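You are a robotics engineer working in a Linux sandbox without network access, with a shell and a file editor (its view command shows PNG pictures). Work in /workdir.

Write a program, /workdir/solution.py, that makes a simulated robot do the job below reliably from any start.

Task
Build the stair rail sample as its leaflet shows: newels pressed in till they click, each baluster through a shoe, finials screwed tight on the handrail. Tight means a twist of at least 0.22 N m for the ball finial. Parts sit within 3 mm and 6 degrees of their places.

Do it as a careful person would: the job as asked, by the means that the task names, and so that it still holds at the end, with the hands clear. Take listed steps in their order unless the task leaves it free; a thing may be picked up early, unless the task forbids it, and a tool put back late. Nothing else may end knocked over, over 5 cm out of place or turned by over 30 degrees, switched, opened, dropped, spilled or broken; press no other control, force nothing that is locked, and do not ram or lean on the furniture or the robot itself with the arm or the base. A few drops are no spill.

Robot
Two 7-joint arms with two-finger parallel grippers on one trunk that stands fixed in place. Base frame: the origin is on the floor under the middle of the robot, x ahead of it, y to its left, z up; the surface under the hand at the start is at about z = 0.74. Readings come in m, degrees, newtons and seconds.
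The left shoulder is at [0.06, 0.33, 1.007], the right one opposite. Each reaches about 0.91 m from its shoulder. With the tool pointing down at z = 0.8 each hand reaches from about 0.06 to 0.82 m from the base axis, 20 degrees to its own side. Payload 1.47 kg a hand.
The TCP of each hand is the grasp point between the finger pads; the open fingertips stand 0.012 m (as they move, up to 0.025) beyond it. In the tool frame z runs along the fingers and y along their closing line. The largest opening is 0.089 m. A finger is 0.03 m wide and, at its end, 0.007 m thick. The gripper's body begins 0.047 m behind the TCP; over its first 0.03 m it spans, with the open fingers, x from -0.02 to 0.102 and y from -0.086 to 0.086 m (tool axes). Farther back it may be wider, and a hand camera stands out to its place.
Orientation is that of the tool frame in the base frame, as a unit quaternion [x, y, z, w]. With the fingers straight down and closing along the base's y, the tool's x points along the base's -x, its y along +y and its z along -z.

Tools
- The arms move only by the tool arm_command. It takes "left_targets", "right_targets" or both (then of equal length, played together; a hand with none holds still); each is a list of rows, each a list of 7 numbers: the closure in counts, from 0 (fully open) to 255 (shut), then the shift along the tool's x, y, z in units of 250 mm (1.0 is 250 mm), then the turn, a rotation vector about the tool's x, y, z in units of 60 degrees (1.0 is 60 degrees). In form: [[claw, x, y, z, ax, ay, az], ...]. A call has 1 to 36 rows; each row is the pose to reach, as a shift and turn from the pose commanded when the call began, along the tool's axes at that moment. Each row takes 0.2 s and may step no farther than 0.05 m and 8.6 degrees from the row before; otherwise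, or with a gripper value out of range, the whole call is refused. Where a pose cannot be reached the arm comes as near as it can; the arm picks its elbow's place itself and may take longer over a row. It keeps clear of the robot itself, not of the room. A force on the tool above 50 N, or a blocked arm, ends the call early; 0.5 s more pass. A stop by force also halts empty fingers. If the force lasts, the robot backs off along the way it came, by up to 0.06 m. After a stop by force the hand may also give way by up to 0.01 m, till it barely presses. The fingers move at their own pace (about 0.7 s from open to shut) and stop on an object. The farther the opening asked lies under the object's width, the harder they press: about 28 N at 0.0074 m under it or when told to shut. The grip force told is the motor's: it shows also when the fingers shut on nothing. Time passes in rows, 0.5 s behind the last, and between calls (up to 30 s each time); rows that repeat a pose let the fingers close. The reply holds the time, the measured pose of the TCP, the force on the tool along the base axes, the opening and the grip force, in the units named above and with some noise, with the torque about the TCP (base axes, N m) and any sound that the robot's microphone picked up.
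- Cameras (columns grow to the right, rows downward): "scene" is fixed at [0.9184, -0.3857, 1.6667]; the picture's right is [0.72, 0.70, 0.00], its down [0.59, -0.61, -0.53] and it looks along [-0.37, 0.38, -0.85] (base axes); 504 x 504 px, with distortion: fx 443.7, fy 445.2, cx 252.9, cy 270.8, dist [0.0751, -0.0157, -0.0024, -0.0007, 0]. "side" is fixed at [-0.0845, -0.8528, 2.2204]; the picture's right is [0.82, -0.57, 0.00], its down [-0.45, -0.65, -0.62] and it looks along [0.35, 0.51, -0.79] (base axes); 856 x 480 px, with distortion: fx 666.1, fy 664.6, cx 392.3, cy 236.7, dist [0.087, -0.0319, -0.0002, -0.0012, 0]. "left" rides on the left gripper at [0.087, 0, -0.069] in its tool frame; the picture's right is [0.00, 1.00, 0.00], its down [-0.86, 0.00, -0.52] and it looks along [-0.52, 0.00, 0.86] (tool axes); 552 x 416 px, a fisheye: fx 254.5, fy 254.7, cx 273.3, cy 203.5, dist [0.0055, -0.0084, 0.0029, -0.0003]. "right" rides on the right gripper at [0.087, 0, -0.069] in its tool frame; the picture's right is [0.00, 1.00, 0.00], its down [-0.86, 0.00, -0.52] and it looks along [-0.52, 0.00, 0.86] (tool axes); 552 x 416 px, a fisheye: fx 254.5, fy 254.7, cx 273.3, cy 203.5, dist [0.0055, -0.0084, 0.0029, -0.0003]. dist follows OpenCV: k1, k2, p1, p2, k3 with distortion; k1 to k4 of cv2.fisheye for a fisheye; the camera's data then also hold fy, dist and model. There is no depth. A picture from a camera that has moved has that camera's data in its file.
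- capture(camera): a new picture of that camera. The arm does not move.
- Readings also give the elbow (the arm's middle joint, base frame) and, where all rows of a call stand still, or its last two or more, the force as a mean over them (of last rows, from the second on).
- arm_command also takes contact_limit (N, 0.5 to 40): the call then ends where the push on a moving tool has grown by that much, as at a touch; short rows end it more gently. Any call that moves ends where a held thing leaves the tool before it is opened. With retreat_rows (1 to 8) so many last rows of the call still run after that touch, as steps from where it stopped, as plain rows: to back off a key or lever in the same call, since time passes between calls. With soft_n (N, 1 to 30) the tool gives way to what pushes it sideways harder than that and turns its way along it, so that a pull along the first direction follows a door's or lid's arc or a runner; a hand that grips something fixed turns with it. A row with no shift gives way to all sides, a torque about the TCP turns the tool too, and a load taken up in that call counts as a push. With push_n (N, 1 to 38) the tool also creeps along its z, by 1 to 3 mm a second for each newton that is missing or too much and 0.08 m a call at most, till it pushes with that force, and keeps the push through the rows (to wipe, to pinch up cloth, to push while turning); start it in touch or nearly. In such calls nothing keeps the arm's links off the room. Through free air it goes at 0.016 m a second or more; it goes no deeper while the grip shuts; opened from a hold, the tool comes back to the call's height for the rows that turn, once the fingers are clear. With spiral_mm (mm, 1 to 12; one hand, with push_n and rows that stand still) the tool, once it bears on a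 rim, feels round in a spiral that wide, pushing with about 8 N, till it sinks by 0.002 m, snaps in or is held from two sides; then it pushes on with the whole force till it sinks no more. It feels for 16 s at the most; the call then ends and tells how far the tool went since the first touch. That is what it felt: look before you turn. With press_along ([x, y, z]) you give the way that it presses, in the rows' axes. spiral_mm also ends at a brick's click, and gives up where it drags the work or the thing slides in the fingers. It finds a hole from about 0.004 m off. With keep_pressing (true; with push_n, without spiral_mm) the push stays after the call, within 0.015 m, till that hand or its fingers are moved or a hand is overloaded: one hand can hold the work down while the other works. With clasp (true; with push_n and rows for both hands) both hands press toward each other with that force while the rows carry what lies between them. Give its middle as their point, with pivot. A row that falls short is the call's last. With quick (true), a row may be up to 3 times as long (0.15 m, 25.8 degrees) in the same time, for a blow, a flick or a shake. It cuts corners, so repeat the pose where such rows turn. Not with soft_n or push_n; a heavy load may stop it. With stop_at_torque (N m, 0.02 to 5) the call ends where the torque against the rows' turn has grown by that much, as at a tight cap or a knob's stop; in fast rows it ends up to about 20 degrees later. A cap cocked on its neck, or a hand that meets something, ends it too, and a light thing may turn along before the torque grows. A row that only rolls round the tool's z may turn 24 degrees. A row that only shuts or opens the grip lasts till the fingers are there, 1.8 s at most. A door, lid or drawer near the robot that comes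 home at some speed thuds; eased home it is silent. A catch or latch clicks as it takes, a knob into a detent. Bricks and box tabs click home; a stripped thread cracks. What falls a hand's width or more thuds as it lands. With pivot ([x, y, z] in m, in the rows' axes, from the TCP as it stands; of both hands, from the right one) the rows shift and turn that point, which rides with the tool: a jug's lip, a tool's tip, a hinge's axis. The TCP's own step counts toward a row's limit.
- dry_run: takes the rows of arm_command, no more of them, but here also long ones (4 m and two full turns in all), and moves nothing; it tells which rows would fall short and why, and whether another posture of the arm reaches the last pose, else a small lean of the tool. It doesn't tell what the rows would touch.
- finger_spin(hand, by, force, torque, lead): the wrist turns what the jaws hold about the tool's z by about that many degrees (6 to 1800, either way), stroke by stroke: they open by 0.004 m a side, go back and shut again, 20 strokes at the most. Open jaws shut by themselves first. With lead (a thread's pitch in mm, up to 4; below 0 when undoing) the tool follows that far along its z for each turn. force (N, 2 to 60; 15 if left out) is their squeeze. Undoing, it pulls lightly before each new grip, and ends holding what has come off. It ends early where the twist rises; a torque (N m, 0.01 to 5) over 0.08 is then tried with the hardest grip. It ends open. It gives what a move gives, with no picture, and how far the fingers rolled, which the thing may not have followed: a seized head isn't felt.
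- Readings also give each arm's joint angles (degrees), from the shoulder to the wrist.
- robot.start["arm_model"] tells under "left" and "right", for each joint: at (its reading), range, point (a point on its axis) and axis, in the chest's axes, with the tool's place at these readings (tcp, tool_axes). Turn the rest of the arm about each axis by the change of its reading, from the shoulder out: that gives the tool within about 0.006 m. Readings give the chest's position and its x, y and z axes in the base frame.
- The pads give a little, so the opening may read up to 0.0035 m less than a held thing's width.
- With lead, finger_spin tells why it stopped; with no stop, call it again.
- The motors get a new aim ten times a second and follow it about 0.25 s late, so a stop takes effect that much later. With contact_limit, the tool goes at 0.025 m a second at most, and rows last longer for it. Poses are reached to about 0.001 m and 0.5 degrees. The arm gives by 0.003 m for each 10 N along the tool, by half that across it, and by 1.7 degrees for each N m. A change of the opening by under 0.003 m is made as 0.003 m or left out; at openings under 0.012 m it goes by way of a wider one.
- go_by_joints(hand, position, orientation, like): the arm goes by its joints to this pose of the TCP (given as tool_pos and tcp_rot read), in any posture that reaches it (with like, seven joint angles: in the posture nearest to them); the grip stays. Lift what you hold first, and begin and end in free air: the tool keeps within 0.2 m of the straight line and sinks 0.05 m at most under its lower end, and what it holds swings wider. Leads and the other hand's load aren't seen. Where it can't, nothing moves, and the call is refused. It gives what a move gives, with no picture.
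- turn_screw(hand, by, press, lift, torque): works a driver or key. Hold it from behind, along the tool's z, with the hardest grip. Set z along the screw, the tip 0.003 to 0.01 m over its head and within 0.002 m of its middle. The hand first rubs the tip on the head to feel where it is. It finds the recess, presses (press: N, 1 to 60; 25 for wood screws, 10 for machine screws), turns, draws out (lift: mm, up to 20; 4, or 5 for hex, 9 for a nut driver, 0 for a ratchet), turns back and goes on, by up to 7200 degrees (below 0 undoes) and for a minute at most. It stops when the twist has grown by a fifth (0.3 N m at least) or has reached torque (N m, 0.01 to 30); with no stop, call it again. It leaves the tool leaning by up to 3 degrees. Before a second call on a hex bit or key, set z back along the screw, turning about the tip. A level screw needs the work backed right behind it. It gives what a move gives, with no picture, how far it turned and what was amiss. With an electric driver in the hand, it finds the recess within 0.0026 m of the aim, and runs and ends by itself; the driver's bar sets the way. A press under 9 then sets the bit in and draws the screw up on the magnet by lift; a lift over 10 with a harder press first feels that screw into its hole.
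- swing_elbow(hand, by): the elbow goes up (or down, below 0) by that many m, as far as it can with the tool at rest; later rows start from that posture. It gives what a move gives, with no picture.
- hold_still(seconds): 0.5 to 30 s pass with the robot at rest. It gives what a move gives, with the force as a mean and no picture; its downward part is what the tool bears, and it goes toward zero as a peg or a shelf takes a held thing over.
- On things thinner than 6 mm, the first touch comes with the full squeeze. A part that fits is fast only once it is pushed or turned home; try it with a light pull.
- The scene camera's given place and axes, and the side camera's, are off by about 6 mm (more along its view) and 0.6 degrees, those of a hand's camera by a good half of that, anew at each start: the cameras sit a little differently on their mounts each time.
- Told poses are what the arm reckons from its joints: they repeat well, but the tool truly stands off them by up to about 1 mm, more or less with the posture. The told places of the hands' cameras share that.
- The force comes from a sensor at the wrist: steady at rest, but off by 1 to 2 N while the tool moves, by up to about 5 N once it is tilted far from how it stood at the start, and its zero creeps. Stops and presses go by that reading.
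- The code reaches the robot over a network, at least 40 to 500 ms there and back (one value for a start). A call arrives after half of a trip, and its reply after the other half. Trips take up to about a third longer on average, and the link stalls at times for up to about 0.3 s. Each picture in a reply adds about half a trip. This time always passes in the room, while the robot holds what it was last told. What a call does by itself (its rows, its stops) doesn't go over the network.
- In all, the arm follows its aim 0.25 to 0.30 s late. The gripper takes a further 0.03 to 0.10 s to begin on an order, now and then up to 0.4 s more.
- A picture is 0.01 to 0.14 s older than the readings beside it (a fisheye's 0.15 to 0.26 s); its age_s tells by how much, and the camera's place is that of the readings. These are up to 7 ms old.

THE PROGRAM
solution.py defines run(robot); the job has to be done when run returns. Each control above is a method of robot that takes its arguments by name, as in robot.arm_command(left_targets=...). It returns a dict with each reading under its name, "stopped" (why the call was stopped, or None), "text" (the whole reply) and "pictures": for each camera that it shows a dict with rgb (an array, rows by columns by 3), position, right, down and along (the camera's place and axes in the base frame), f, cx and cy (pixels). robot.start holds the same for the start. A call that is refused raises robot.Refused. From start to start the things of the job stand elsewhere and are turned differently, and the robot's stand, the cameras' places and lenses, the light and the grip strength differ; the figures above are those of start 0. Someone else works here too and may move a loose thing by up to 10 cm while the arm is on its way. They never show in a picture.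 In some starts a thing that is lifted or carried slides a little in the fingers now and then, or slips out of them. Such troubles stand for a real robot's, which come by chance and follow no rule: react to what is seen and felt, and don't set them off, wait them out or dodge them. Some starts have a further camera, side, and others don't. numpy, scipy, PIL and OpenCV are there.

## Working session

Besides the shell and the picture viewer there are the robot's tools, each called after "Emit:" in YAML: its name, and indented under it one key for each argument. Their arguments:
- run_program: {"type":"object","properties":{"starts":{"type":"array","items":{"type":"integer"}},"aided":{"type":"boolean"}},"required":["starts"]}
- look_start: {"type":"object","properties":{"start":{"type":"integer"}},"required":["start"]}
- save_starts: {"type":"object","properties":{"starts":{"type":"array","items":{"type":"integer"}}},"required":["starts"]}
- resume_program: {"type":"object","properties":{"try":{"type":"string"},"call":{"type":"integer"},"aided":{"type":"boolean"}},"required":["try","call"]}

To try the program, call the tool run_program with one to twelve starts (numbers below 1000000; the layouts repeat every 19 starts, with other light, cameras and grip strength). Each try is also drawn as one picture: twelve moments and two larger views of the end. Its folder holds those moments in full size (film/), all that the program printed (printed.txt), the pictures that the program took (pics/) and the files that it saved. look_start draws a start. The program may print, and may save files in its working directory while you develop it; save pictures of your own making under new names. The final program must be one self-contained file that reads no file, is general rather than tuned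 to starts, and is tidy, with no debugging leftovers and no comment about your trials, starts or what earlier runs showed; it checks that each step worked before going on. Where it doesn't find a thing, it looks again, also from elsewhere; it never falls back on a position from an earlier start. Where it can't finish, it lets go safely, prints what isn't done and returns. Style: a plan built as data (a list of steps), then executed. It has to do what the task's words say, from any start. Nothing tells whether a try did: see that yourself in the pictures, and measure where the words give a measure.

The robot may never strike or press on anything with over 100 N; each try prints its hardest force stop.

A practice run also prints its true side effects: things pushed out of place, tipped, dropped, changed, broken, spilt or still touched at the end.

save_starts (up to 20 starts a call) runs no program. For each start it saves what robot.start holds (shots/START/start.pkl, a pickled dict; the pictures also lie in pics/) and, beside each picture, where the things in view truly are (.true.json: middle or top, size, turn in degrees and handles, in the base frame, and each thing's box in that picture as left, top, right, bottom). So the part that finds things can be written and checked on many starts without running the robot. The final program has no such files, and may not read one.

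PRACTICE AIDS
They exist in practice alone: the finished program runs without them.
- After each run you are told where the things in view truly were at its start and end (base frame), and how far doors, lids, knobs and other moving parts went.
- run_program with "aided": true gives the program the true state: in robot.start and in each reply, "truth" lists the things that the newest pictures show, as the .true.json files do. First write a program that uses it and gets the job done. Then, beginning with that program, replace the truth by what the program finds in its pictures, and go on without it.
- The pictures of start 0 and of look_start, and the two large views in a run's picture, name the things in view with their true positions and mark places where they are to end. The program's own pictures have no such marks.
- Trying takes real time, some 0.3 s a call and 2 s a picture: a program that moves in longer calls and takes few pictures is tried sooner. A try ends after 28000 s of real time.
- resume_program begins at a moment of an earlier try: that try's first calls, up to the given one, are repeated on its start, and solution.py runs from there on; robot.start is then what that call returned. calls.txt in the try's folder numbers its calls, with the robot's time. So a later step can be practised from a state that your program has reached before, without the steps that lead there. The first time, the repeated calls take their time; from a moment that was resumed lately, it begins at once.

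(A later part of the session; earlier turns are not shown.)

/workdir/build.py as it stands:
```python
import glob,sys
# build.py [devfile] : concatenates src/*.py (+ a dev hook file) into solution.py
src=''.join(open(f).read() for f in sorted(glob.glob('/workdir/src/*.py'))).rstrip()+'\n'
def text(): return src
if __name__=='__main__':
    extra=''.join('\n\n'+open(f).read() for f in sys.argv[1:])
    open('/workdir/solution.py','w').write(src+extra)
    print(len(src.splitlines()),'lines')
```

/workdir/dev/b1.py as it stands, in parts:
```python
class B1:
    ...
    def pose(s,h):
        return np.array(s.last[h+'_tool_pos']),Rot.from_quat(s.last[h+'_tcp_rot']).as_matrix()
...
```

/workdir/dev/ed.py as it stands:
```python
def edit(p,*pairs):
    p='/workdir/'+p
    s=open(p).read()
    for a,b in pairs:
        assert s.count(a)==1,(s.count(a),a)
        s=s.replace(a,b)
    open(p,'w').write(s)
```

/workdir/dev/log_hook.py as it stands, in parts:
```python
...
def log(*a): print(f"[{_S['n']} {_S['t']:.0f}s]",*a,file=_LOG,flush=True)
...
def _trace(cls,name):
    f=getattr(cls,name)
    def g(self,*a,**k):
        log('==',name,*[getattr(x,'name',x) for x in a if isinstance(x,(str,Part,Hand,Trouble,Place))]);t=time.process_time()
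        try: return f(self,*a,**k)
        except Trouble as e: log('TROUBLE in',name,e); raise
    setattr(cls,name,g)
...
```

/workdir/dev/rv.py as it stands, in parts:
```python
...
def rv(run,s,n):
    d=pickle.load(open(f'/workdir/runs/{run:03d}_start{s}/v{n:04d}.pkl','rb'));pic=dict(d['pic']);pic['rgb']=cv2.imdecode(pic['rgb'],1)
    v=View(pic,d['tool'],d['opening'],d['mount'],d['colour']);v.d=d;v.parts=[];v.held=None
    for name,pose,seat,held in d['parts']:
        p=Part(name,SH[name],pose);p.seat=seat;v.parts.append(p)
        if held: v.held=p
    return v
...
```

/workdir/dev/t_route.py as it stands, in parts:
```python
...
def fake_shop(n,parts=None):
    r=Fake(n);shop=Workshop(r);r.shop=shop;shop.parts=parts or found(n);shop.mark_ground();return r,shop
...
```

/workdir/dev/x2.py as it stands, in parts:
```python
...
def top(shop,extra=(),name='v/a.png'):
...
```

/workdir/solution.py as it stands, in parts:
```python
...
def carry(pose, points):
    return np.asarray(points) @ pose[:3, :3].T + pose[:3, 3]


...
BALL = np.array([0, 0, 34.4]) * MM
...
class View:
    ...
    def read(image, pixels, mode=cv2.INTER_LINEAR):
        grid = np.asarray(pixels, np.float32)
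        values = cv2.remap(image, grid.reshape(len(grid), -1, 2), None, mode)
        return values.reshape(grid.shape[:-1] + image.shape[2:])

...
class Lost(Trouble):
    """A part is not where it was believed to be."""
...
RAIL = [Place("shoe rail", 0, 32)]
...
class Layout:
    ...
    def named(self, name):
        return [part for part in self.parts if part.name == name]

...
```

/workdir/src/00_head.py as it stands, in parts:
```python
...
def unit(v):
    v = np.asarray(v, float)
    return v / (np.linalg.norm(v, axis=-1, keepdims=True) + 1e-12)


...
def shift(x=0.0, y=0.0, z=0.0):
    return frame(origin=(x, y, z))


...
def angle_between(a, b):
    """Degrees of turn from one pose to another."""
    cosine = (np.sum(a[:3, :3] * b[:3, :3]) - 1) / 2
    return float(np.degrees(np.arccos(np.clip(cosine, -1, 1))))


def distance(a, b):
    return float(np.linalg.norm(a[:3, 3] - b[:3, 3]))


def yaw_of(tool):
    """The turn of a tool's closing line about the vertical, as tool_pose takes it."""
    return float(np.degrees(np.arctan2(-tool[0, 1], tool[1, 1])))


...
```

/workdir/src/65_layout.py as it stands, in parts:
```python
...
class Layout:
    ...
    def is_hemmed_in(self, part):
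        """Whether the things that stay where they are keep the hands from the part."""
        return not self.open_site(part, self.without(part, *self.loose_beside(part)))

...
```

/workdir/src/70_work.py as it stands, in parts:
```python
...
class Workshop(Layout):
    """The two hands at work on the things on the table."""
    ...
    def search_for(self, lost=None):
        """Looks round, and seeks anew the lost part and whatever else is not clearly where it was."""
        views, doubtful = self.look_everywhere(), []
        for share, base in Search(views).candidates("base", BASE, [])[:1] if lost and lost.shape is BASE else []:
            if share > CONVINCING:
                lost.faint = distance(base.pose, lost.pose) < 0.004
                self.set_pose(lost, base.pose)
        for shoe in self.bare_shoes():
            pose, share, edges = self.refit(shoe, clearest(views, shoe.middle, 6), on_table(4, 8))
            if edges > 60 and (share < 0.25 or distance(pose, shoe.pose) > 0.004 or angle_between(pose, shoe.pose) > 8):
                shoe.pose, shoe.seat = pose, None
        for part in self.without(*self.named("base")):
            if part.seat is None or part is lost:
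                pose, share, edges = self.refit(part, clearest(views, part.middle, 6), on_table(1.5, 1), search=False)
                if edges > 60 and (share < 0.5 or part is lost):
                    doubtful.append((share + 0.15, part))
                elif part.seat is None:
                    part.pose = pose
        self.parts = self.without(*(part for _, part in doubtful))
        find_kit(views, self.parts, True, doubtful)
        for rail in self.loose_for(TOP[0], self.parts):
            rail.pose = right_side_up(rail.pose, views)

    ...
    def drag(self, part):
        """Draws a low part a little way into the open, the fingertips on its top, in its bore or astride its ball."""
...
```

```bash
cd /workdir && cat src/50_plan.py src/45_arm.py; cat dev/t_route.py; cat dev/log_hook.py; cat /tmp/t4.py
```

```text
# ---------------------------------------------------------------- planning grasps and paths

FURNITURE = box_table([(200, 1600, -900, 900, 600, TABLE / MM), (-120, 180, -480, 480, 600, 765),
                       (-100, 30, -50, 50, 600, 1700), (1060, 1600, -900, 900, 600, 1000),
                       (0, 1600, 860, 1000, 600, 1700), (0, 1600, -1000, -860, 600, 1700)])
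COLUMNS = joined(placed(shift(0.06, y) @ turn("z", yaw), box_table([(-75, 75, -75, 75, 740, 1080)]))
                 for y in (-0.33, 0.33) for yaw in (0, 30, 60))
RETREATS = [(0.07, 0), (0.05, 0.04), (0.02, 0.06), (0.045, 0), (0.1, 0), (0.07, 0.07), (0.13, 0), (0.02, 0.11)]

Grasps = namedtuple("Grasps", "tools costs width")
Stop = namedtuple("Stop", "tool joints")
Visit = namedtuple("Visit", "pose tool askew width opening outside raised")
Move = namedtuple("Move", "part arm take leave cost")


class Handling:
    """How a shape is gripped and how it goes into its seat, in millimetres.

    It is gripped across its y on patches (x0, x1, z0, z1). heart is where the pads had best be and need the least
    area they cover. hover is the height over the seat for a last look, slide what it goes by its own weight and
    play how far it may be off and still go in. It is lowered till it is pushed back with touch newtons; with less
    than home to go, it has found its way in. ends are the places along a long part that need a look of their own.
    most_lean limits how the hand may stand at the seat. A small part may be pinched askew by the degrees listed:
    it then turns square in the fingers. sideways is the (width, patch) by which it may be gripped across its z.
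    """

    def __init__(self, shape, width, patches, heart, need, hover, home, play, slide=0, touch=6, ends=(),
                 leans=range(-180, 180, 5), most_lean=91, askew=(0,), sideways=None):
        self.shape, self.touch, self.ends, self.most_lean, self.askew = shape, touch, ends, most_lean, askew
        self.hover, self.home, self.play, self.slide = hover * MM, home * MM, play * MM, slide * MM
        self.sides = np.array(shape.alike()[::max(1, shape.turns // 12)])
        groups = [self._group(lean, patch, heart, need, width * MM) for lean in leans for patch in patches]
        for roll, lean in itertools.product((90, -90) if sideways else (), range(-30, 31, 10)):
            group = self._group(lean, sideways[1], (0, 0), need, sideways[0] * MM)
            groups.append(Grasps(shift(*shape.middle) @ turn("x", roll) @ group.tools, group.costs + 3, group.width))
        self.groups = [group for group in groups if len(group.tools)]

    @staticmethod
    def _group(lean, patch, heart, need, width):
        """The grasps on one patch at one lean, the cheapest first."""
        (x0, x1, z0, z1), tip = patch, finger_tip(width) / MM
        spots = np.stack(np.meshgrid(np.linspace(x0, x1, 15), 0, np.linspace(z0, z1, 15)), -1).reshape(-1, 3)
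        centred = tool_pose(np.clip([heart[0], 0, heart[1]], spots.min(0), spots.max(0)), 0, lean)
        offsets = np.stack(np.meshgrid([-16, -10, -5, 0, 5, 10, 16], 0, np.arange(-tip - 8, 15, 1.5)), -1)
        offsets = offsets.reshape(-1, 3)
        x, _, z = np.moveaxis(carry(inverse(centred), spots) - offsets[:, None], -1, 0)
        touched = (np.abs(x) < 14) & (z < tip - 1) & (z > tip - 36)
        area = touched.mean(1) * (x1 - x0) * (z1 - z0) + 1e-9
        off = np.linalg.norm((touched @ spots)[:, ::2] / (touched.sum(1)[:, None] + 1e-9) - heart, axis=1)
        costs = 1.5 * need / area + off / 60 + np.abs(offsets[:, 0]) / 40 + np.abs(offsets[:, 2] + 5) / 100
        order = np.argsort(costs)
        order = order[area[order] > need]
        tools = np.tile(centred, (len(order), 1, 1))
        tools[:, :3, 3] = carry(centred, offsets[order]) * MM
        return Grasps(tools, costs[order], width)


UPRIGHT = range(-60, 61, 5)
ON_NEWEL = dict(width=42, heart=(0, 158), need=330, hover=37, home=14, play=1.2)
ON_BALUSTER = dict(width=12.7, patches=[(-6, 6, 152, 182), (-6, 6, 40, 78)], heart=(0, 168), need=150, hover=90,
                   home=22, play=0.9)
ON_SKIRT = dict(width=59, patches=[(-29, 29, 0, 17.5)], heart=(0, 9), need=70, hover=223, home=10, play=1.2, slide=20)
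HANDLING = {handling.shape: handling for handling in [
    Handling(SHOE_RAIL, 46, [(x - 14, x + 14, 0, 16) for x in (0, -55, 55)], (0, 8), 150, hover=30, home=6, play=1,
             touch=4, leans=UPRIGHT),
    Handling(HANDRAIL, 52, [(-14, 14, 9, 33)], (0, 20), 330, hover=68, home=5, play=1, touch=3, ends=NEWEL_HOLES,
             leans=[*UPRIGHT, *range(150, 211, 15)], sideways=(40, (-14, 14, -20, 20))),
    Handling(SHOE, 32, [(-16, 16, 0, 9.5)], (0, 5), 28, hover=25, home=10, play=1,
             askew=(0, 15, -15, 30, -30, 42, -42)),
    Handling(TWISTED, **ON_BALUSTER), Handling(KNUCKLE, **ON_BALUSTER),
    Handling(WHITE_NEWEL, patches=[(-21, 21, 135, 178), (-21, 21, 85, 125), (-21, 21, 25, 62)], **ON_NEWEL),
    Handling(OAK_NEWEL, patches=[(-21, 21, 148, 178), (-21, 21, 25, 62)], **ON_NEWEL),
    Handling(WHITE_SKIRT, **ON_SKIRT), Handling(OAK_SKIRT, **ON_SKIRT),
    Handling(FINIAL, 35, [(-4, 4, 30.4, 38.4)], (0, 34.4), 55, hover=48, home=10.5, play=1.2, touch=4,
             most_lean=1, sideways=(52, (-4, 4, -4, 4)))]}


def room_of(parts, *more, slack=0.0):
    """The boxes of the furniture and of the parts; the latter are taken to be smaller all round by slack."""
    boxes = (placed(part.pose, part.shape.boxes) for part in parts)
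    return joined([FURNITURE, COLUMNS, *more, *((poses, halves - slack) for poses, halves in boxes)])


def hand_gaps(tools, opening, room, far=0.02):
    """The least gap of the fingers and of the rest of the hand to the room, for each tool pose."""
    poses, halves = box_table(gripper_rows(opening))
    found = gaps(tools[:, None] @ poses, halves, room, far)
    return found[:, :4].min(1), found[:, 4:].min(1)


def near(room, point, radius):
    keep = point_gaps(point[None], room)[0] < radius
    return room[0][keep], room[1][keep]


def lean_of(tools):
    """Radians by which tools lean away from pointing straight down."""
    return np.arccos(np.clip(-tools[..., 2, 2], -1, 1))


class Site:
    """A pose at which a part is taken or left, among other things. The ways to hold it are keyed (side, group).

    A seat is entered from the part's hover, any other site from where the part is free of its surroundings.
    """

    def __init__(self, part, pose, others, is_seat=False, askew=0, slack=0.0):
        shape = part.shape
        self.part, self.pose, self.others, self.askew, self.handling = part, pose, others, askew, HANDLING[shape]
        self.around = room_of(others, slack=slack)
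        self.room = joined([self.around, placed(pose, shape.boxes)])
        self.close = near(self.room, carry(pose, shape.middle), 0.35)
        self.rise = self.handling.hover - self.handling.slide if is_seat else 0.02 + next(
            z for z in np.arange(0.005, 1, 0.005)
            if gaps(*placed(shift(z=z) @ pose, shape.boxes), self.around).min() > 0.0015)
        self.sides = pose @ turn("z", askew) @ self.handling.sides
        self.firsts = self.sides[:, None] @ np.array([group.tools[0] for group in self.handling.groups])
        self.usable = (is_seat | (np.abs(self.firsts[..., 2, 1]) < 0.55)) & \
            (lean_of(self.firsts) < np.radians(self.handling.most_lean if is_seat else 91))
        self._postures, self._costs, self._crowding, self._visits = {}, {}, {}, {}

    def costs(self, arm):
        """What each key costs the arm as far as is known: 0 before it is tried, infinite where it is of no use."""
        return self._costs.setdefault(arm, np.where(self.usable, 0.0, np.inf))

    def reach(self, arm, groups):
        """Works out the arm's postures for the groups that are marked True."""
        costs = self.costs(arm)
        new = (costs == 0) & groups
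        if new.any():
            postures, strains = arm.chain.postures(self.firsts[new])
            costs[new] = strains + 0.35 * lean_of(self.firsts[new]) ** 2
            self._postures.update({(arm, tuple(key)): posture for key, posture in zip(np.argwhere(new), postures)})

    def keys(self, arm):
        """(key, posture, cost) of the ways to hold it that the arm has been found to reach."""
        costs = self.costs(arm)
        return [(key, self._postures[arm, key], costs[key])
                for key in map(tuple, np.argwhere((costs > 0) & np.isfinite(costs)))]

    def tools(self, key):
        return self.sides[key[0]] @ self.handling.groups[key[1]].tools

    def crowding(self, key):
        """For each grasp of a key: what its lack of room costs, and the opening with which to come and go."""
        if key not in self._crowding:
            tools, width = self.tools(key), self.handling.groups[key[1]].width
            costs, openings = np.full(len(tools), np.inf), np.zeros(len(tools))
            shut = hand_gaps(tools, width, near(self.around, tools[0, :3, 3], 0.12), 0.004)[0]
            span = width * np.abs(turn("z", self.askew)[0, :2]).sum()
            for play, penalty in ((0.005, 0), (0.0025, 0.7)):
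                tried = np.flatnonzero(np.isinf(costs) & (shut > 0.0014))
                fingers, body = hand_gaps(tools[tried], span + 2 * play, self.close)
                fingers = np.minimum(fingers, shut[tried])
                cost = penalty + 2 * np.exp(-np.maximum(body, 0) / 0.005) + np.exp(-np.maximum(fingers, 0) / 0.001)
                costs[tried] = np.where((fingers > 0.0014) & (body > 0.004), cost, np.inf)
                openings[tried] = span + 2 * play
            self._crowding[key] = costs, openings
            for table in self._costs.values() if np.isinf(costs).all() else []:
                table[key] = np.inf
        return self._crowding[key]

    def visit(self, arm, key, grasp):
        """The ways of the empty and of the laden hand at a grasp, or None where they are not clear."""
        if (arm, key, grasp) not in self._visits:
            self._visits[arm, key, grasp] = self._visit(arm, key, grasp)
        if self._visits[arm, key, grasp] is None:
            self.costs(arm)[key] = np.inf
        return self._visits[arm, key, grasp]

    def _visit(self, arm, key, grasp):
        tool, opening, width = self.tools(key)[grasp], self.crowding(key)[1][grasp], self.handling.groups[key[1]].width
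        joints, arrived = arm.chain.solve(tool, self._postures[arm, key], limits=Chain.EASY)
        lifted = line(tool, shift(z=self.rise) @ tool)
        laden = arm.sweep(joints[0], lifted, width, self.around) if arrived[0] else None
        for back, up in [] if laden is None else RETREATS:
            outside = shift(z=up) @ tool @ shift(z=-back)
            empty = arm.sweep(joints[0], line(tool, outside, 0.01), opening, self.room)
            if empty is not None and all(arm.clearance(empty[-1:], wide, self.room) > 0.007
                                         for wide in (opening, 0.012, 0.04, 0.07)):
                return Visit(self.pose, tool, self.askew, width, opening,
                             Stop(outside, empty[-1]), Stop(lifted[-1], laden[-1]))
        return None

    def is_open(self, arms):
        """Whether any hand gets at the part."""
        for arm in arms:
            self.reach(arm, True)
            for key, _, _ in self.keys(arm):
                costs = self.crowding(key)[0] + self.handling.groups[key[1]].costs
                if np.isfinite(costs.min()) and self.visit(arm, key, costs.argmin()):
                    return True
        return False


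def best_move(arms, here, there, below=np.inf):
    """The cheapest move of one hand between two sites, or None; leave.pose is the part's pose at its end."""
    handling, ranked, best, routeless = here.handling, [], None, set()
    for arm in arms:
        for site, other in ((here, there), (there, here)):
            site.reach(arm, np.isfinite(other.costs(arm)).any(0))
        ends = {}
        for key, last, cost in there.keys(arm):
            ends.setdefault(key[1], []).append((key, last, cost))
        for key, first, cost in here.keys(arm):
            ranked += [(cost + more + 0.1 * np.abs(first - last).max(), arm, key, end)
                       for end, last, more in ends.get(key[1], [])]
    ranked.sort(key=lambda item: item[0] + handling.groups[item[2][1]].costs[0])
    for cost, arm, key, end in ranked:
        own = handling.groups[key[1]].costs
        if cost + own[0] > below - 0.15:
            break
        if (arm, key) in routeless or np.isinf(here.costs(arm)[key] + there.costs(arm)[end]) \
                or np.isinf(here.crowding(key)[0]).all():
            continue
        costs = cost + own + here.crowding(key)[0] + there.crowding(end)[0]
        grasp = costs.argmin()
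        take = here.visit(arm, key, grasp) if costs[grasp] < below else None
        leave = take and there.visit(arm, end, grasp)
        if leave:
            load = placed(inverse(take.tool) @ here.pose, handling.shape.boxes)
            if arm.route(take.raised.joints, leave.raised.joints, take.width, here.around, load) is None:
                routeless.add((arm, key))
                continue
            pose = there.pose @ handling.sides[end[0]] @ inverse(handling.sides[key[0]])
            best, below = Move(here.part, arm, take, leave._replace(pose=pose), costs[grasp]), costs[grasp]
    return best

class Arm:
    """What the planner knows of an arm: its chain, its posture and the other arm."""

    def __init__(self, name, start):
        self.name, self.rng = name, np.random.default_rng(0)
        self.chain = Chain(start["arm_model"][name], np.array(start["chest position"]))
        self.joints, self.opening = np.radians(start[name + "_joint angles"]), start[name + "_grip_width"]

    def boxes(self):
        tool = self.chain.forward(self.joints)[0][0]
        cubes = np.array([shift(*point) for point in self.chain.spine(self.joints)[0, ::3]])
        return joined([(cubes, np.full((len(cubes), 3), 0.07)), placed(tool, box_table(gripper_rows(0.089)))])

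    def link_gaps(self, joints, room):
        """The gap between the room and the forearm and wrist in each posture."""
        points = self.chain.spine(joints)[:, 12:]
        return point_gaps(points.reshape(-1, 3), room).reshape(len(points), -1).min(1) - Chain.GIRTH

    def clearance(self, joints, opening, room, load=None):
        """The least gap between the room and the arm, its hand and its load (boxes in the tool frame)."""
        poses, halves = joined([box_table(gripper_rows(opening)), *([load] if load else [])])
        tools = self.chain.forward(joints)[0]
        return min(gaps(tools[:, None] @ poses, halves, room).min(), self.link_gaps(joints, room).min())

    def sweep(self, joints, poses, opening, room):
        """The postures along a short way close to things, or None if it is not clear."""
        fingers, body = hand_gaps(np.array(poses), opening, room)
        if fingers.min() < 0.001 or body.min() < 0.0035:
            return None
        path = self.chain.follow(joints, poses)
        return path if path is not None and self.link_gaps(np.r_[path, [joints]], room).min() > 0.008 else None

    def between(self, first, last, step=0.012):
        """Postures on the straight way in joint space, so close that no point of the hand steps further."""
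        count = int(np.abs(last - first) @ [0.7, 0.7, 0.4, 0.6, 0.3, 0.35, 0.2] / step / 1.5) + 2
        return np.linspace(first, last, count)

    def route(self, start, goal, opening, room, load=None, margin=0.02):
        """Postures that lead from start to goal clear of the room, as corners of a path, or None."""
        ends = np.array([start, goal])
        tools = self.chain.forward(ends)[0]
        stops, seeds = [], []
        for k, rise in itertools.product((0, 1), (0.04, 0.09, 0.16, 0.24, 0.32)):
            inward = unit((self.chain.shoulder - tools[k, :3, 3]) * [1, 1, 0])
            stops += [shift(*inward * pull + [0, 0, rise]) @ tools[k] for pull in (0, 0.04 + rise / 2)]
            seeds += [ends[k]] * 2
        for share in self.rng.random(40):
            seeds.append(ends[0] + share * (ends[1] - ends[0]))
            stops.append(shift(*self.rng.normal((-0.05, 0, 0.15), 0.09)) @ self.chain.forward(seeds[-1])[0][0])
        nodes, arrived = self.chain.solve(np.array(stops), seeds, 20, limits=self.chain.limits * 0.96)
        nodes = np.array([*ends, *(node for node in nodes[arrived & (nodes[:, 3] < Chain.EASY[3, 1])]
                                   if self.clearance(node[None], opening, room, load) > margin)])
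        places = self.chain.forward(nodes)[0][:, :3, 3]
        lengths = 0.05 + np.linalg.norm(places[:, None] - places, axis=2) \
            + 0.15 * np.linalg.norm(nodes[:, None] - nodes, axis=2)
        tight = [min(margin, self.clearance(end[None], opening, room, load) - 0.001) for end in ends]
        checked = set()
        for _ in range(250):
            total, before = dijkstra(lengths, indices=0, return_predecessors=True)
            if np.isinf(total[1]):
                break
            path = [1]
            while path[0]:
                path.insert(0, before[path[0]])
            for a, b in zip(path, path[1:]):
                if (a, b) not in checked:
                    if not self._clear(nodes[a], nodes[b], [tight[n] if n < 2 else margin for n in (a, b)],
                                       margin, opening, room, load):
                        lengths[a, b] = lengths[b, a] = np.inf
                        break
                    checked.add((a, b))
            else:
                return nodes[path]
        return None

    def _clear(self, first, last, tight, margin, opening, room, load):
        """Whether a leg keeps the margin; near its ends, what the ends themselves keep is enough."""
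        joints = self.between(first, last)
        places = self.chain.forward(joints)[0][:, :3, 3]
        needs = np.min([least + 0.15 * np.linalg.norm(places - end, axis=1)
                        for least, end in zip(tight, places[[0, -1]])] + [np.full(len(places), margin)], 0)
        poses, halves = joined([box_table(gripper_rows(opening)), *([load] if load else [])])
        found = np.c_[gaps(self.chain.forward(joints)[0][:, None] @ poses, halves, room, margin),
                      self.link_gaps(joints, room)]
        return bool((found.min(1) >= needs - 1e-9).all())

# offline: a fake robot that only does kinematics, to test planning and routes
import sys;sys.path.insert(0,'/workdir/dev')
from t_close import *
class Fake:
    class Refused(Exception): pass
    def __init__(s,n):
        s.start=pickle.load(open(f'/workdir/shots/{n}/start.pkl','rb'));s.arms={h:Arm(h,s.start) for h in HANDS};s.t=0;s.legs=0;s.w={h:0.0889 for h in HANDS};s.shop=None
    def reply(s):
        r={'stopped':None,'text':''}
        for h,a in s.arms.items():
            T=a.chain.forward(a.joints)[0][0]
            r.update({h+'_tool_pos':T[:3,3],h+'_tcp_rot':Rotation.from_matrix(T[:3,:3]).as_quat(),h+'_joint angles':np.degrees(a.joints),h+'_grip_width':s.w[h],h+'_force':[0,0,0],h+'_wrist_torque':[0,0,0]})
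        return r
    def hold_still(s,seconds): s.t+=seconds+.8; return s.reply()
    def go_by_joints(s,hand,position,orientation,like):
        a=s.arms[hand];q,ok=a.chain.solve(frame(Rotation.from_quat(orientation).as_matrix(),position),np.radians(like));assert ok[0]
        P=a.chain.forward(np.linspace(a.joints,q[0],30))[0][:,:3,3];d=unit(P[-1]-P[0]);off=np.linalg.norm(np.cross(P-P[0],d),axis=1).max();sink=min(P[0,2],P[-1,2])-P[:,2].min()
        if off>0.19 or sink>0.045: print('   wide leg',round(off,2),round(sink,3))
        s.t+=1.2+np.degrees(np.abs(q[0]-a.joints).max())/60;s.legs+=1;a.joints=q[0];return s.reply()
    def arm_command(s,**k):
        h='left' if 'left_targets' in k else 'right';a=s.arms[h];rows=np.array(k[h+'_targets']);T=a.chain.forward(a.joints)[0][0]
        q=a.chain.follow(a.joints,[T@frame(Rotation.from_rotvec(r[4:]*60,degrees=True).as_matrix(),r[1:4]*.25) for r in rows])
        if q is None: print('   falls short')
        else: a.joints=q[-1]
        s.t+=len(rows)*.2+.8;s.w[h]=0.0889*(1-rows[-1,0]/255)
        if rows[-1,0]==255 and any(x.way_out or x.held for x in s.shop.hands if x.name==h) and CUR: s.w[h]=CUR[0].width-.001
        return {**s.reply(),'text':'snap'}
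def fake_shop(n,parts=None):
    r=Fake(n);shop=Workshop(r);r.shop=shop;shop.parts=parts or found(n);shop.mark_ground();return r,shop
import types
Hand.look=lambda s:s.wait() or types.SimpleNamespace(tool=s.tool)
Workshop.refit=lambda s,part,*a,**k:(part.pose,0.7,100)
Workshop.is_shifted=lambda *a:False
Fake.finger_spin=lambda s,**k:{**s.reply(),'fingers rolled':2000,'stopped':'the twist at the wrist rose to the torque asked for'}
def lean(T): return int(round(np.degrees(np.arccos(np.clip(-T[2,2],-1,1)))*np.sign(T[2,0]+1e-9)))
OUT=[];CUR=[]
_take=Workshop.take
def take(s,hand,part,visit): CUR[:]=[visit];return _take(s,hand,part,visit)
Workshop.take=take
def desc(m,tag,t): OUT.append(f"{m.part.name[:1]}{m.part.name.split()[-1][:2]}{tag}:{m.arm.name[0]}{lean(m.take.tool)},{lean(m.leave.tool)}{'A%d'%m.take.askew if m.take.askew else ''}({m.cost:.1f}{'' if time.time()-t<10 else ' %ds'%(time.time()-t)})")
_det=Workshop.detour
def det(s,place):
    t=time.time();m=_det(s,place)
    desc(m,'*',t) if m else OUT.append('NO-'+place.name+' %ds'%(time.time()-t));return m
Workshop.detour=det
_dir=Workshop.direct_move
def dire(s,place):
    t=time.time();m=_dir(s,place)
    if m and sys._getframe(2).f_code.co_name=='build_in' and (m.cost>2 or time.time()-t>10): desc(m,'',t)
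    return m
Workshop.direct_move=dire
def play(r,shop,label):
    t=time.time();OUT.clear()
    for step in PLAN[1:]:
        try: getattr(shop,step.action)(step.place)
        except Trouble as e:
            OUT.append(f'FAIL[{step}: {e}]')
            for h in shop.hands: h.held=None
            if step.action=='build_in':
              for p in shop.loose_for(step.place,shop.parts)[:1]: p.place=step.place;p.pose=shop.seat_of(p.place);p.seat=inverse(shop.base.pose)@p.pose
    print(label,'sim',round(r.t),'cpu',round(time.time()-t),*OUT,flush=True)
if __name__=='__main__':
  for n in map(int,sys.argv[1:]): play(*fake_shop(n),n)
# dev only: logs every call, fit and picture
import pickle,time,traceback,re
_LOG=open('log.txt','w');_S={'n':0,'t':0,'truth':None,'shop':None}
np.set_printoptions(suppress=True,linewidth=200,precision=2)
def log(*a): print(f"[{_S['n']} {_S['t']:.0f}s]",*a,file=_LOG,flush=True)
class _Robot:
    def __init__(s,r): s._r=r; s.start=r.start; s.Refused=r.Refused; s.pics=0
    def __getattr__(s,name):
        f=getattr(s._r,name)
        def call(**kw):
            try: r=f(**kw)
            except s.Refused as e: log('REFUSED',name,e); raise
            _S['n']+=1; _S['t']=r.get('time_s',_S['t'])
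            if name=='capture':
                s.pics+=1; _S['pic']=r['pictures'][kw['camera']]; _S['truth']=r.get('truth'); return r
            if name=='hold_still' and kw['seconds']<=0.5: return r
            h=kw.get('hand') or ('left' if 'left_targets' in kw else 'right')
            opt={k:v for k,v in kw.items() if k not in('hand','left_targets','right_targets','position','orientation','like','press_along')}
            extra=[l for l in r['text'].splitlines() if not re.match(r'(time_s|left_|right_|chest|truth)',l)]
            if name=='dry_run': log(name,r['text']); return r
            rows=kw.get(h+'_targets')
            info=f"{len(rows)}r c{rows[-1][0]:.0f} d{np.array(rows[-1][1:4])*250} a{np.linalg.norm(rows[-1][4:])*60:.1f}" if rows else ''
            if name=='go_by_joints': info=f"dJ{np.abs(np.array(r[h+'_joint angles'])-kw['like']).max():.0f} J{np.round(r[h+'_joint angles']).astype(int)}"
            log(name[:3],h[0],info,opt or '','p',np.array(r[h+'_tool_pos'])*1000,'F',r[h+'_force'],'M',r[h+'_wrist_torque'],'w',r[h+'_grip_width'],'STOP '+str(r['stopped']) if r['stopped'] else '',*extra)
            return r
        return call
_look=Hand.look
def _look2(self):
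    v=_look(self);shop=_S['shop'];v.n=_S['n']
    pic={k:x for k,x in _S['pic'].items()}
    pic['rgb']=cv2.imencode('.png',np.asarray(pic['rgb'],np.uint8))[1]
    pickle.dump(dict(pic=pic,hand=self.name,tool=self.tool,opening=self.opening,mount=self.mount,colour=self.colour,truth=_S['truth'],joints=[h.joints for h in shop.hands],
        parts=[(p.name,p.pose,p.seat,p is self.held) for p in shop.parts]),open(f"v{_S['n']:04d}.pkl",'wb'))
    log('look',self.name[0]);return v
Hand.look=_look2
def _planned(name):
    f=getattr(Workshop,name)
    def g(s,place):
        t=time.process_time();m=f(s,place);L=lambda T:int(round(np.degrees(lean_of(T))*np.sign(T[2,0]+1e-9)))
        log('####',name,place.name,place.x,*([m.part.name,m.arm.name,'lean',L(m.take.tool),L(m.leave.tool),f'askew {m.take.askew} w {m.take.width*1000:.0f}/{m.take.opening*1000:.0f} cost {m.cost:.1f} from',m.part.pose[:3,3]*1000,'to',m.leave.pose[:3,3]*1000] if m else ['NONE']),f'{time.process_time()-t:.0f}s');return m
    setattr(Workshop,name,g)
_planned('direct_move');_planned('detour')
def _truth(part,pose):
    T=[t for t in _S['truth'] or [] if part.name.split()[-1] in t['name'].split()[-1:]]
    if not T: return ''
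    m=carry(pose,part.shape.middle);t=min(T,key=lambda t:np.linalg.norm(m-t['centre']))
    yaw=np.degrees(np.arctan2(pose[1,0],pose[0,0]))
    return f"vs truth {(m-t['centre'])*1000} yaw {(yaw-t['yaw']+45)%90-45:.1f} tilt {np.degrees(np.arccos(np.clip(pose[2,2],-1,1))):.1f}/{t['tilt']}"
_refit=Workshop.refit
def _refit2(self,part,views,free,*a,**k):
    before=part.pose;pose,share,edges=_refit(self,part,views,free,*a,**k)
    log('   fit',part.name,'moved',(carry(pose,part.shape.middle)-carry(before,part.shape.middle))*1000,f'{angle_between(pose,before):.1f}deg share {share:.2f}/{edges:.0f}',_truth(part,pose))
    return pose,share,edges
Workshop.refit=_refit2
def _trace(cls,name):
    f=getattr(cls,name)
    def g(self,*a,**k):
        log('==',name,*[getattr(x,'name',x) for x in a if isinstance(x,(str,Part,Hand,Trouble,Place))]);t=time.process_time()
        try: return f(self,*a,**k)
        except Trouble as e: log('TROUBLE in',name,e); raise
    setattr(cls,name,g)
for _n in TRACE if 'TRACE' in globals() else ('build_in','take','put_down','lower','press','screw','search_for','inspect','clear_hands'):
    if hasattr(Workshop,_n): _trace(Workshop,_n)
_init=Workshop.__init__
def _init2(self,robot): _init(self,robot); _S['shop']=self
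Workshop.__init__=_init2
_run=run
def run(robot):
    try: _run(_Robot(robot))
    except Exception as e: log(traceback.format_exc()); print('EXC',repr(e))
    log('end cpu',time.process_time())
import sys;sys.path.insert(0,'/workdir/dev')
from x2 import *
from rv import rv,over,nums
v=rv(18,70,357);parts=v.parts
r,shop=fake_shop(13,parts)
im=top(shop)[100:750,50:750]
ims=[]
fin=[p for p in parts if p.name=='finial'][1]
for n in (308,311,314,317,320,323,326,329):
    w=rv(18,70,n);w.parts=parts;c=w.project(fin.middle)
    if 60<c[0]<490 and 50<c[1]<360:
        ims.append(cv2.resize(over(w,[fin],4,(c[0]-60,c[1]-50,c[0]+60,c[1]+50)),(390,325)))
while len(ims)<6: ims.append(np.zeros((325,390,3),np.uint8))
cv2.imwrite('v/a.png',np.hstack([im,np.vstack([np.hstack(ims[:3]),np.hstack(ims[3:6])])]))
```

```bash
cd /workdir && export OMP_NUM_THREADS=1 OPENBLAS_NUM_THREADS=1 && python3 - <<'E'
import sys;sys.path.insert(0,'dev')
from ed import edit
edit('src/70_work.py',("""            if edges > 60 and (share < 0.25 or distance(pose, shoe.pose) > 0.004 or angle_between(pose, shoe.pose) > 8):
                shoe.pose, shoe.seat = pose, None
""","""            has_moved = distance(pose, shoe.pose) > 0.0055 or angle_between(pose, shoe.pose) > 8
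            if edges > 60 and (share < 0.25 or has_moved):
                shoe.pose, shoe.seat = pose, None
"""))
E
python3 build.py; (timeout 500 python3 dev/t_route.py 10 3 > /tmp/r1.txt 2>&1 &) ; timeout 500 python3 dev/t_route.py 12 5; sleep 20; cat /tmp/r1.txt; cat dev/inject_hook.py
```

```text
2114 lines
12 sim 786 cpu 155 ffi*:l-28,60(2.4) ffi*:l-23,65(2.9 12s) wne*:l45,45(5.4 31s) NO-oak newel 7s NO-oak newel 34s one*:l35,35(3.1 23s)
5 sim 717 cpu 81 ffi*:r43,-45(2.9 14s) ffi*:r-38,50(2.8 15s)
10 sim 761 cpu 88 ffi*:l-28,60(3.1) ffi*:l-10,20(5.4 25s) ffi*:r-28,60(2.8)
3 sim 744 cpu 96 ffi*:l-38,50(2.6) ffi*:l-22,-22(2.2 37s) ffi*:l-33,55(2.6)
# dev only: lets parts fall on purpose during a whole build, to try the recoveries
_BASES={0: [0.557, 0.087], 1: [0.551, 0.058], 2: [0.564, -0.032], 3: [0.503, 0.081], 4: [0.518, -0.021], 5: [0.464, -0.095], 6: [0.448, 0.057], 7: [0.516, -0.02], 8: [0.579, 0.03], 9: [0.504, 0.094], 10: [0.51, 0.005], 11: [0.436, 0.091], 12: [0.58, 0.142], 13: [0.577, 0.083], 14: [0.471, -0.027], 15: [0.465, -0.003], 16: [0.528, -0.033], 17: [0.476, 0.039], 18: [0.473, 0.07]}
# (name, which take of that name, raise mm, tilt, roll) or (name, 'crowd')
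_CASES={12:[('shoe',1,20,80,0),('twisted baluster',0,40,0,50)],13:[('shoe rail','crowd'),('handrail',0,25,0,65)],14:[('shoe rail',0,25,0,65),('white skirt',0,120,60,0)],
 15:[('handrail','crowd'),('shoe',2,150,40,0)],16:[('knuckle baluster',1,40,0,50),('oak newel',0,80,30,0)],17:[('shoe',0,100,70,0),('finial',3,100,0,0)],18:[('handrail',0,25,0,-65),('shoe',3,60,80,0)],
 0:[('twisted baluster',1,40,40,0),('white newel',0,100,0,30)],1:[('oak skirt','crowd'),('shoe',1,200,0,40)],2:[('finial',0,120,0,0),('knuckle baluster',0,100,0,0)],
 3:[('shoe','crowd'),('oak skirt',0,100,0,60)],4:[('shoe rail',0,150,0,-50),('finial',2,40,0,0)]}
_N=Counter();_TODO=[]
_take0=Workshop.take
def _take1(s,hand,part,visit):
    _take0(s,hand,part,visit);k=_N[part.name];_N[part.name]+=1
    for case in [c for c in _TODO if c[:2]==(part.name,k)]:
        _TODO.remove(case);_,_,up,tilt,roll=case;room=s.room_for(hand);best=None
        for share,extra,sign in itertools.product((1,0.8,0.5,0),(0,0.02,0.05),(1,-1)):
            a=shift(z=up*MM+extra)@hand.aim;b=a@turn('y',tilt*share*sign)@turn('x',roll*share*sign)
            poses=line(hand.aim,a)+line(a,b)+line(b,shift(z=0.03)@b);path=hand.chain.follow(hand.joints,poses)
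            if path is not None and hand.clearance(path,hand.opening,room,hand.load)>0.003: best=a,b;break
        if not best: log('INJECT impossible',case);return
        hand.move(best[0]);hand.move(best[1]);hand.held=None;hand.open_to(min(WIDEST,visit.width+0.025));hand.wait(1.5);hand.move(shift(z=0.03)@hand.aim)
        hand.robot.capture(camera='scene');log('INJECT',case,share,*[(t['centre'],t['tilt']) for t in _S['truth'] or [] if t['name'].split()[-1]==part.name.split()[-1]])
        raise Lost(part,'was let fall')
Workshop.take=_take1
_build0=Workshop.build_in
def _build1(s,place):
    if (place.name,'crowd') in _TODO:
        _TODO.remove((place.name,'crowd'));part=s.loose_for(place,s.parts)[0]
        fixed=[p for p in s.parts if p.shape in (BASE,RACK,STAND)];room=joined(placed(p.pose,p.shape.boxes) for p in fixed)
        steps=[carry(turn('z',yaw),(d,0,0)) for d in np.arange(0.005,0.16,0.002) for yaw in range(0,360,10)]
        step=next((v for v in steps if gaps(*placed(shift(*v)@part.pose,part.shape.boxes),room).min()<0.001),None)
        if step is not None:
            s.roomiest_step=lambda p:step*1.1;s.drag(part);del s.roomiest_step;log('INJECT crowd',part.name,step*1000);raise Lost(part,'was crowded')
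    _build0(s,place)
Workshop.build_in=_build1
_trace(Workshop,'drag')
_run1=_run
def _run(robot):
    b=[t for t in robot.start['truth'] if 'base' in t['name']][0]['centre'][:2]
    _TODO[:]=_CASES.get(min(_BASES,key=lambda k:np.linalg.norm(np.array(_BASES[k])-b)),[]);log('CASES',_TODO);_run1(robot)
```

```bash
cd /workdir && export OMP_NUM_THREADS=1 OPENBLAS_NUM_THREADS=1 && cat > /tmp/t5.py <<'E'
import sys;sys.path.insert(0,'/workdir/dev')
from x2 import *
from rv import rv,over,nums
v=rv(18,70,357);parts=v.parts
r,shop=fake_shop(13,parts)
fin=[p for p in parts if p.name=='finial'][1]
print(fin.pose.round(3), shop.is_hemmed_in(fin))
_tr=Workshop.travel
def tr(s,h,stop): print('travel',h.name,stop.tool[:3,3].round(3),yaw_of(stop.tool));_tr(s,h,stop)
Workshop.travel=tr
_rs=shop.roomiest_step
def rs(p):
    x=_rs(p);print('step',x);return x
shop.roomiest_step=rs
for k in range(3): shop.drag(fin)
for d in (0.03,0.06):
  p0=fin.pose; fin.pose=shift(*unit(_rs(fin))*d)@p0
  print(d,shop.is_hemmed_in(fin)); fin.pose=p0
cv2.imwrite('v/a.png',top(shop)[100:750,50:750])
E
python3 /tmp/t5.py
```

```text
[[ 0.007  0.982  0.191  0.639]
 [-0.034  0.191 -0.981  0.326]
 [-0.999  0.     0.035  0.757]
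 [ 0.     0.     0.     1.   ]] True
step [ 0.0196 -0.0227  0.    ]
travel right [ 0.3 -0.5  1.1] 180.0
travel left [0.645 0.292 0.82 ] 15.000000000000002
step [ 0.0214 -0.021   0.    ]
travel left [0.645 0.292 0.82 ] 15.000000000000002
step [ 0.0229 -0.0194  0.    ]
0.03 False
0.06 False
```

```bash
cd /workdir && export OMP_NUM_THREADS=1 OPENBLAS_NUM_THREADS=1 && cat > dev/drag_hook.py <<'E'
# dev only: draws one finial after the survey in some layouts
_BASES={0: [0.557, 0.087], 1: [0.551, 0.058], 2: [0.564, -0.032], 3: [0.503, 0.081], 4: [0.518, -0.021], 5: [0.464, -0.095], 6: [0.448, 0.057], 7: [0.516, -0.02], 8: [0.579, 0.03], 9: [0.504, 0.094], 10: [0.51, 0.005], 11: [0.436, 0.091], 12: [0.58, 0.142], 13: [0.577, 0.083], 14: [0.471, -0.027], 15: [0.465, -0.003], 16: [0.528, -0.033], 17: [0.476, 0.039], 18: [0.473, 0.07]}
_TODO=[]
_build0=Workshop.build_in
def _build1(s,place):
    if _TODO:
        k=_TODO.pop();part=s.named('finial')[k];log('DRAG from',part.pose[:3,3]*1000,part.pose[:3,2],carry(part.pose,BALL)*1000)
        s.drag(part);raise Lost(part,'was drawn')
    if place is RAIL[0]: log('FINIALS',*[(carry(p.pose,BALL)*1000,p.pose[:3,2]) for p in s.named('finial')])
    _build0(s,place)
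Workshop.build_in=_build1
_trace(Workshop,'drag');_trace(Workshop,'centre')
_run1=_run
def _run(robot):
    b=[t for t in robot.start['truth'] if 'base' in t['name']][0]['centre'][:2]
    k=min(_BASES,key=lambda k:np.linalg.norm(np.array(_BASES[k])-b))
    _TODO[:]=[k%2] if k in (17,0,2,3,5) else [];log('CASES',_TODO);_run1(robot)
E
python3 build.py dev/log_hook.py dev/drag_hook.py && python3 -c "import ast;ast.parse(open('solution.py').read())" && cp -r src bak/src_0230
```

```text
2114 lines
```

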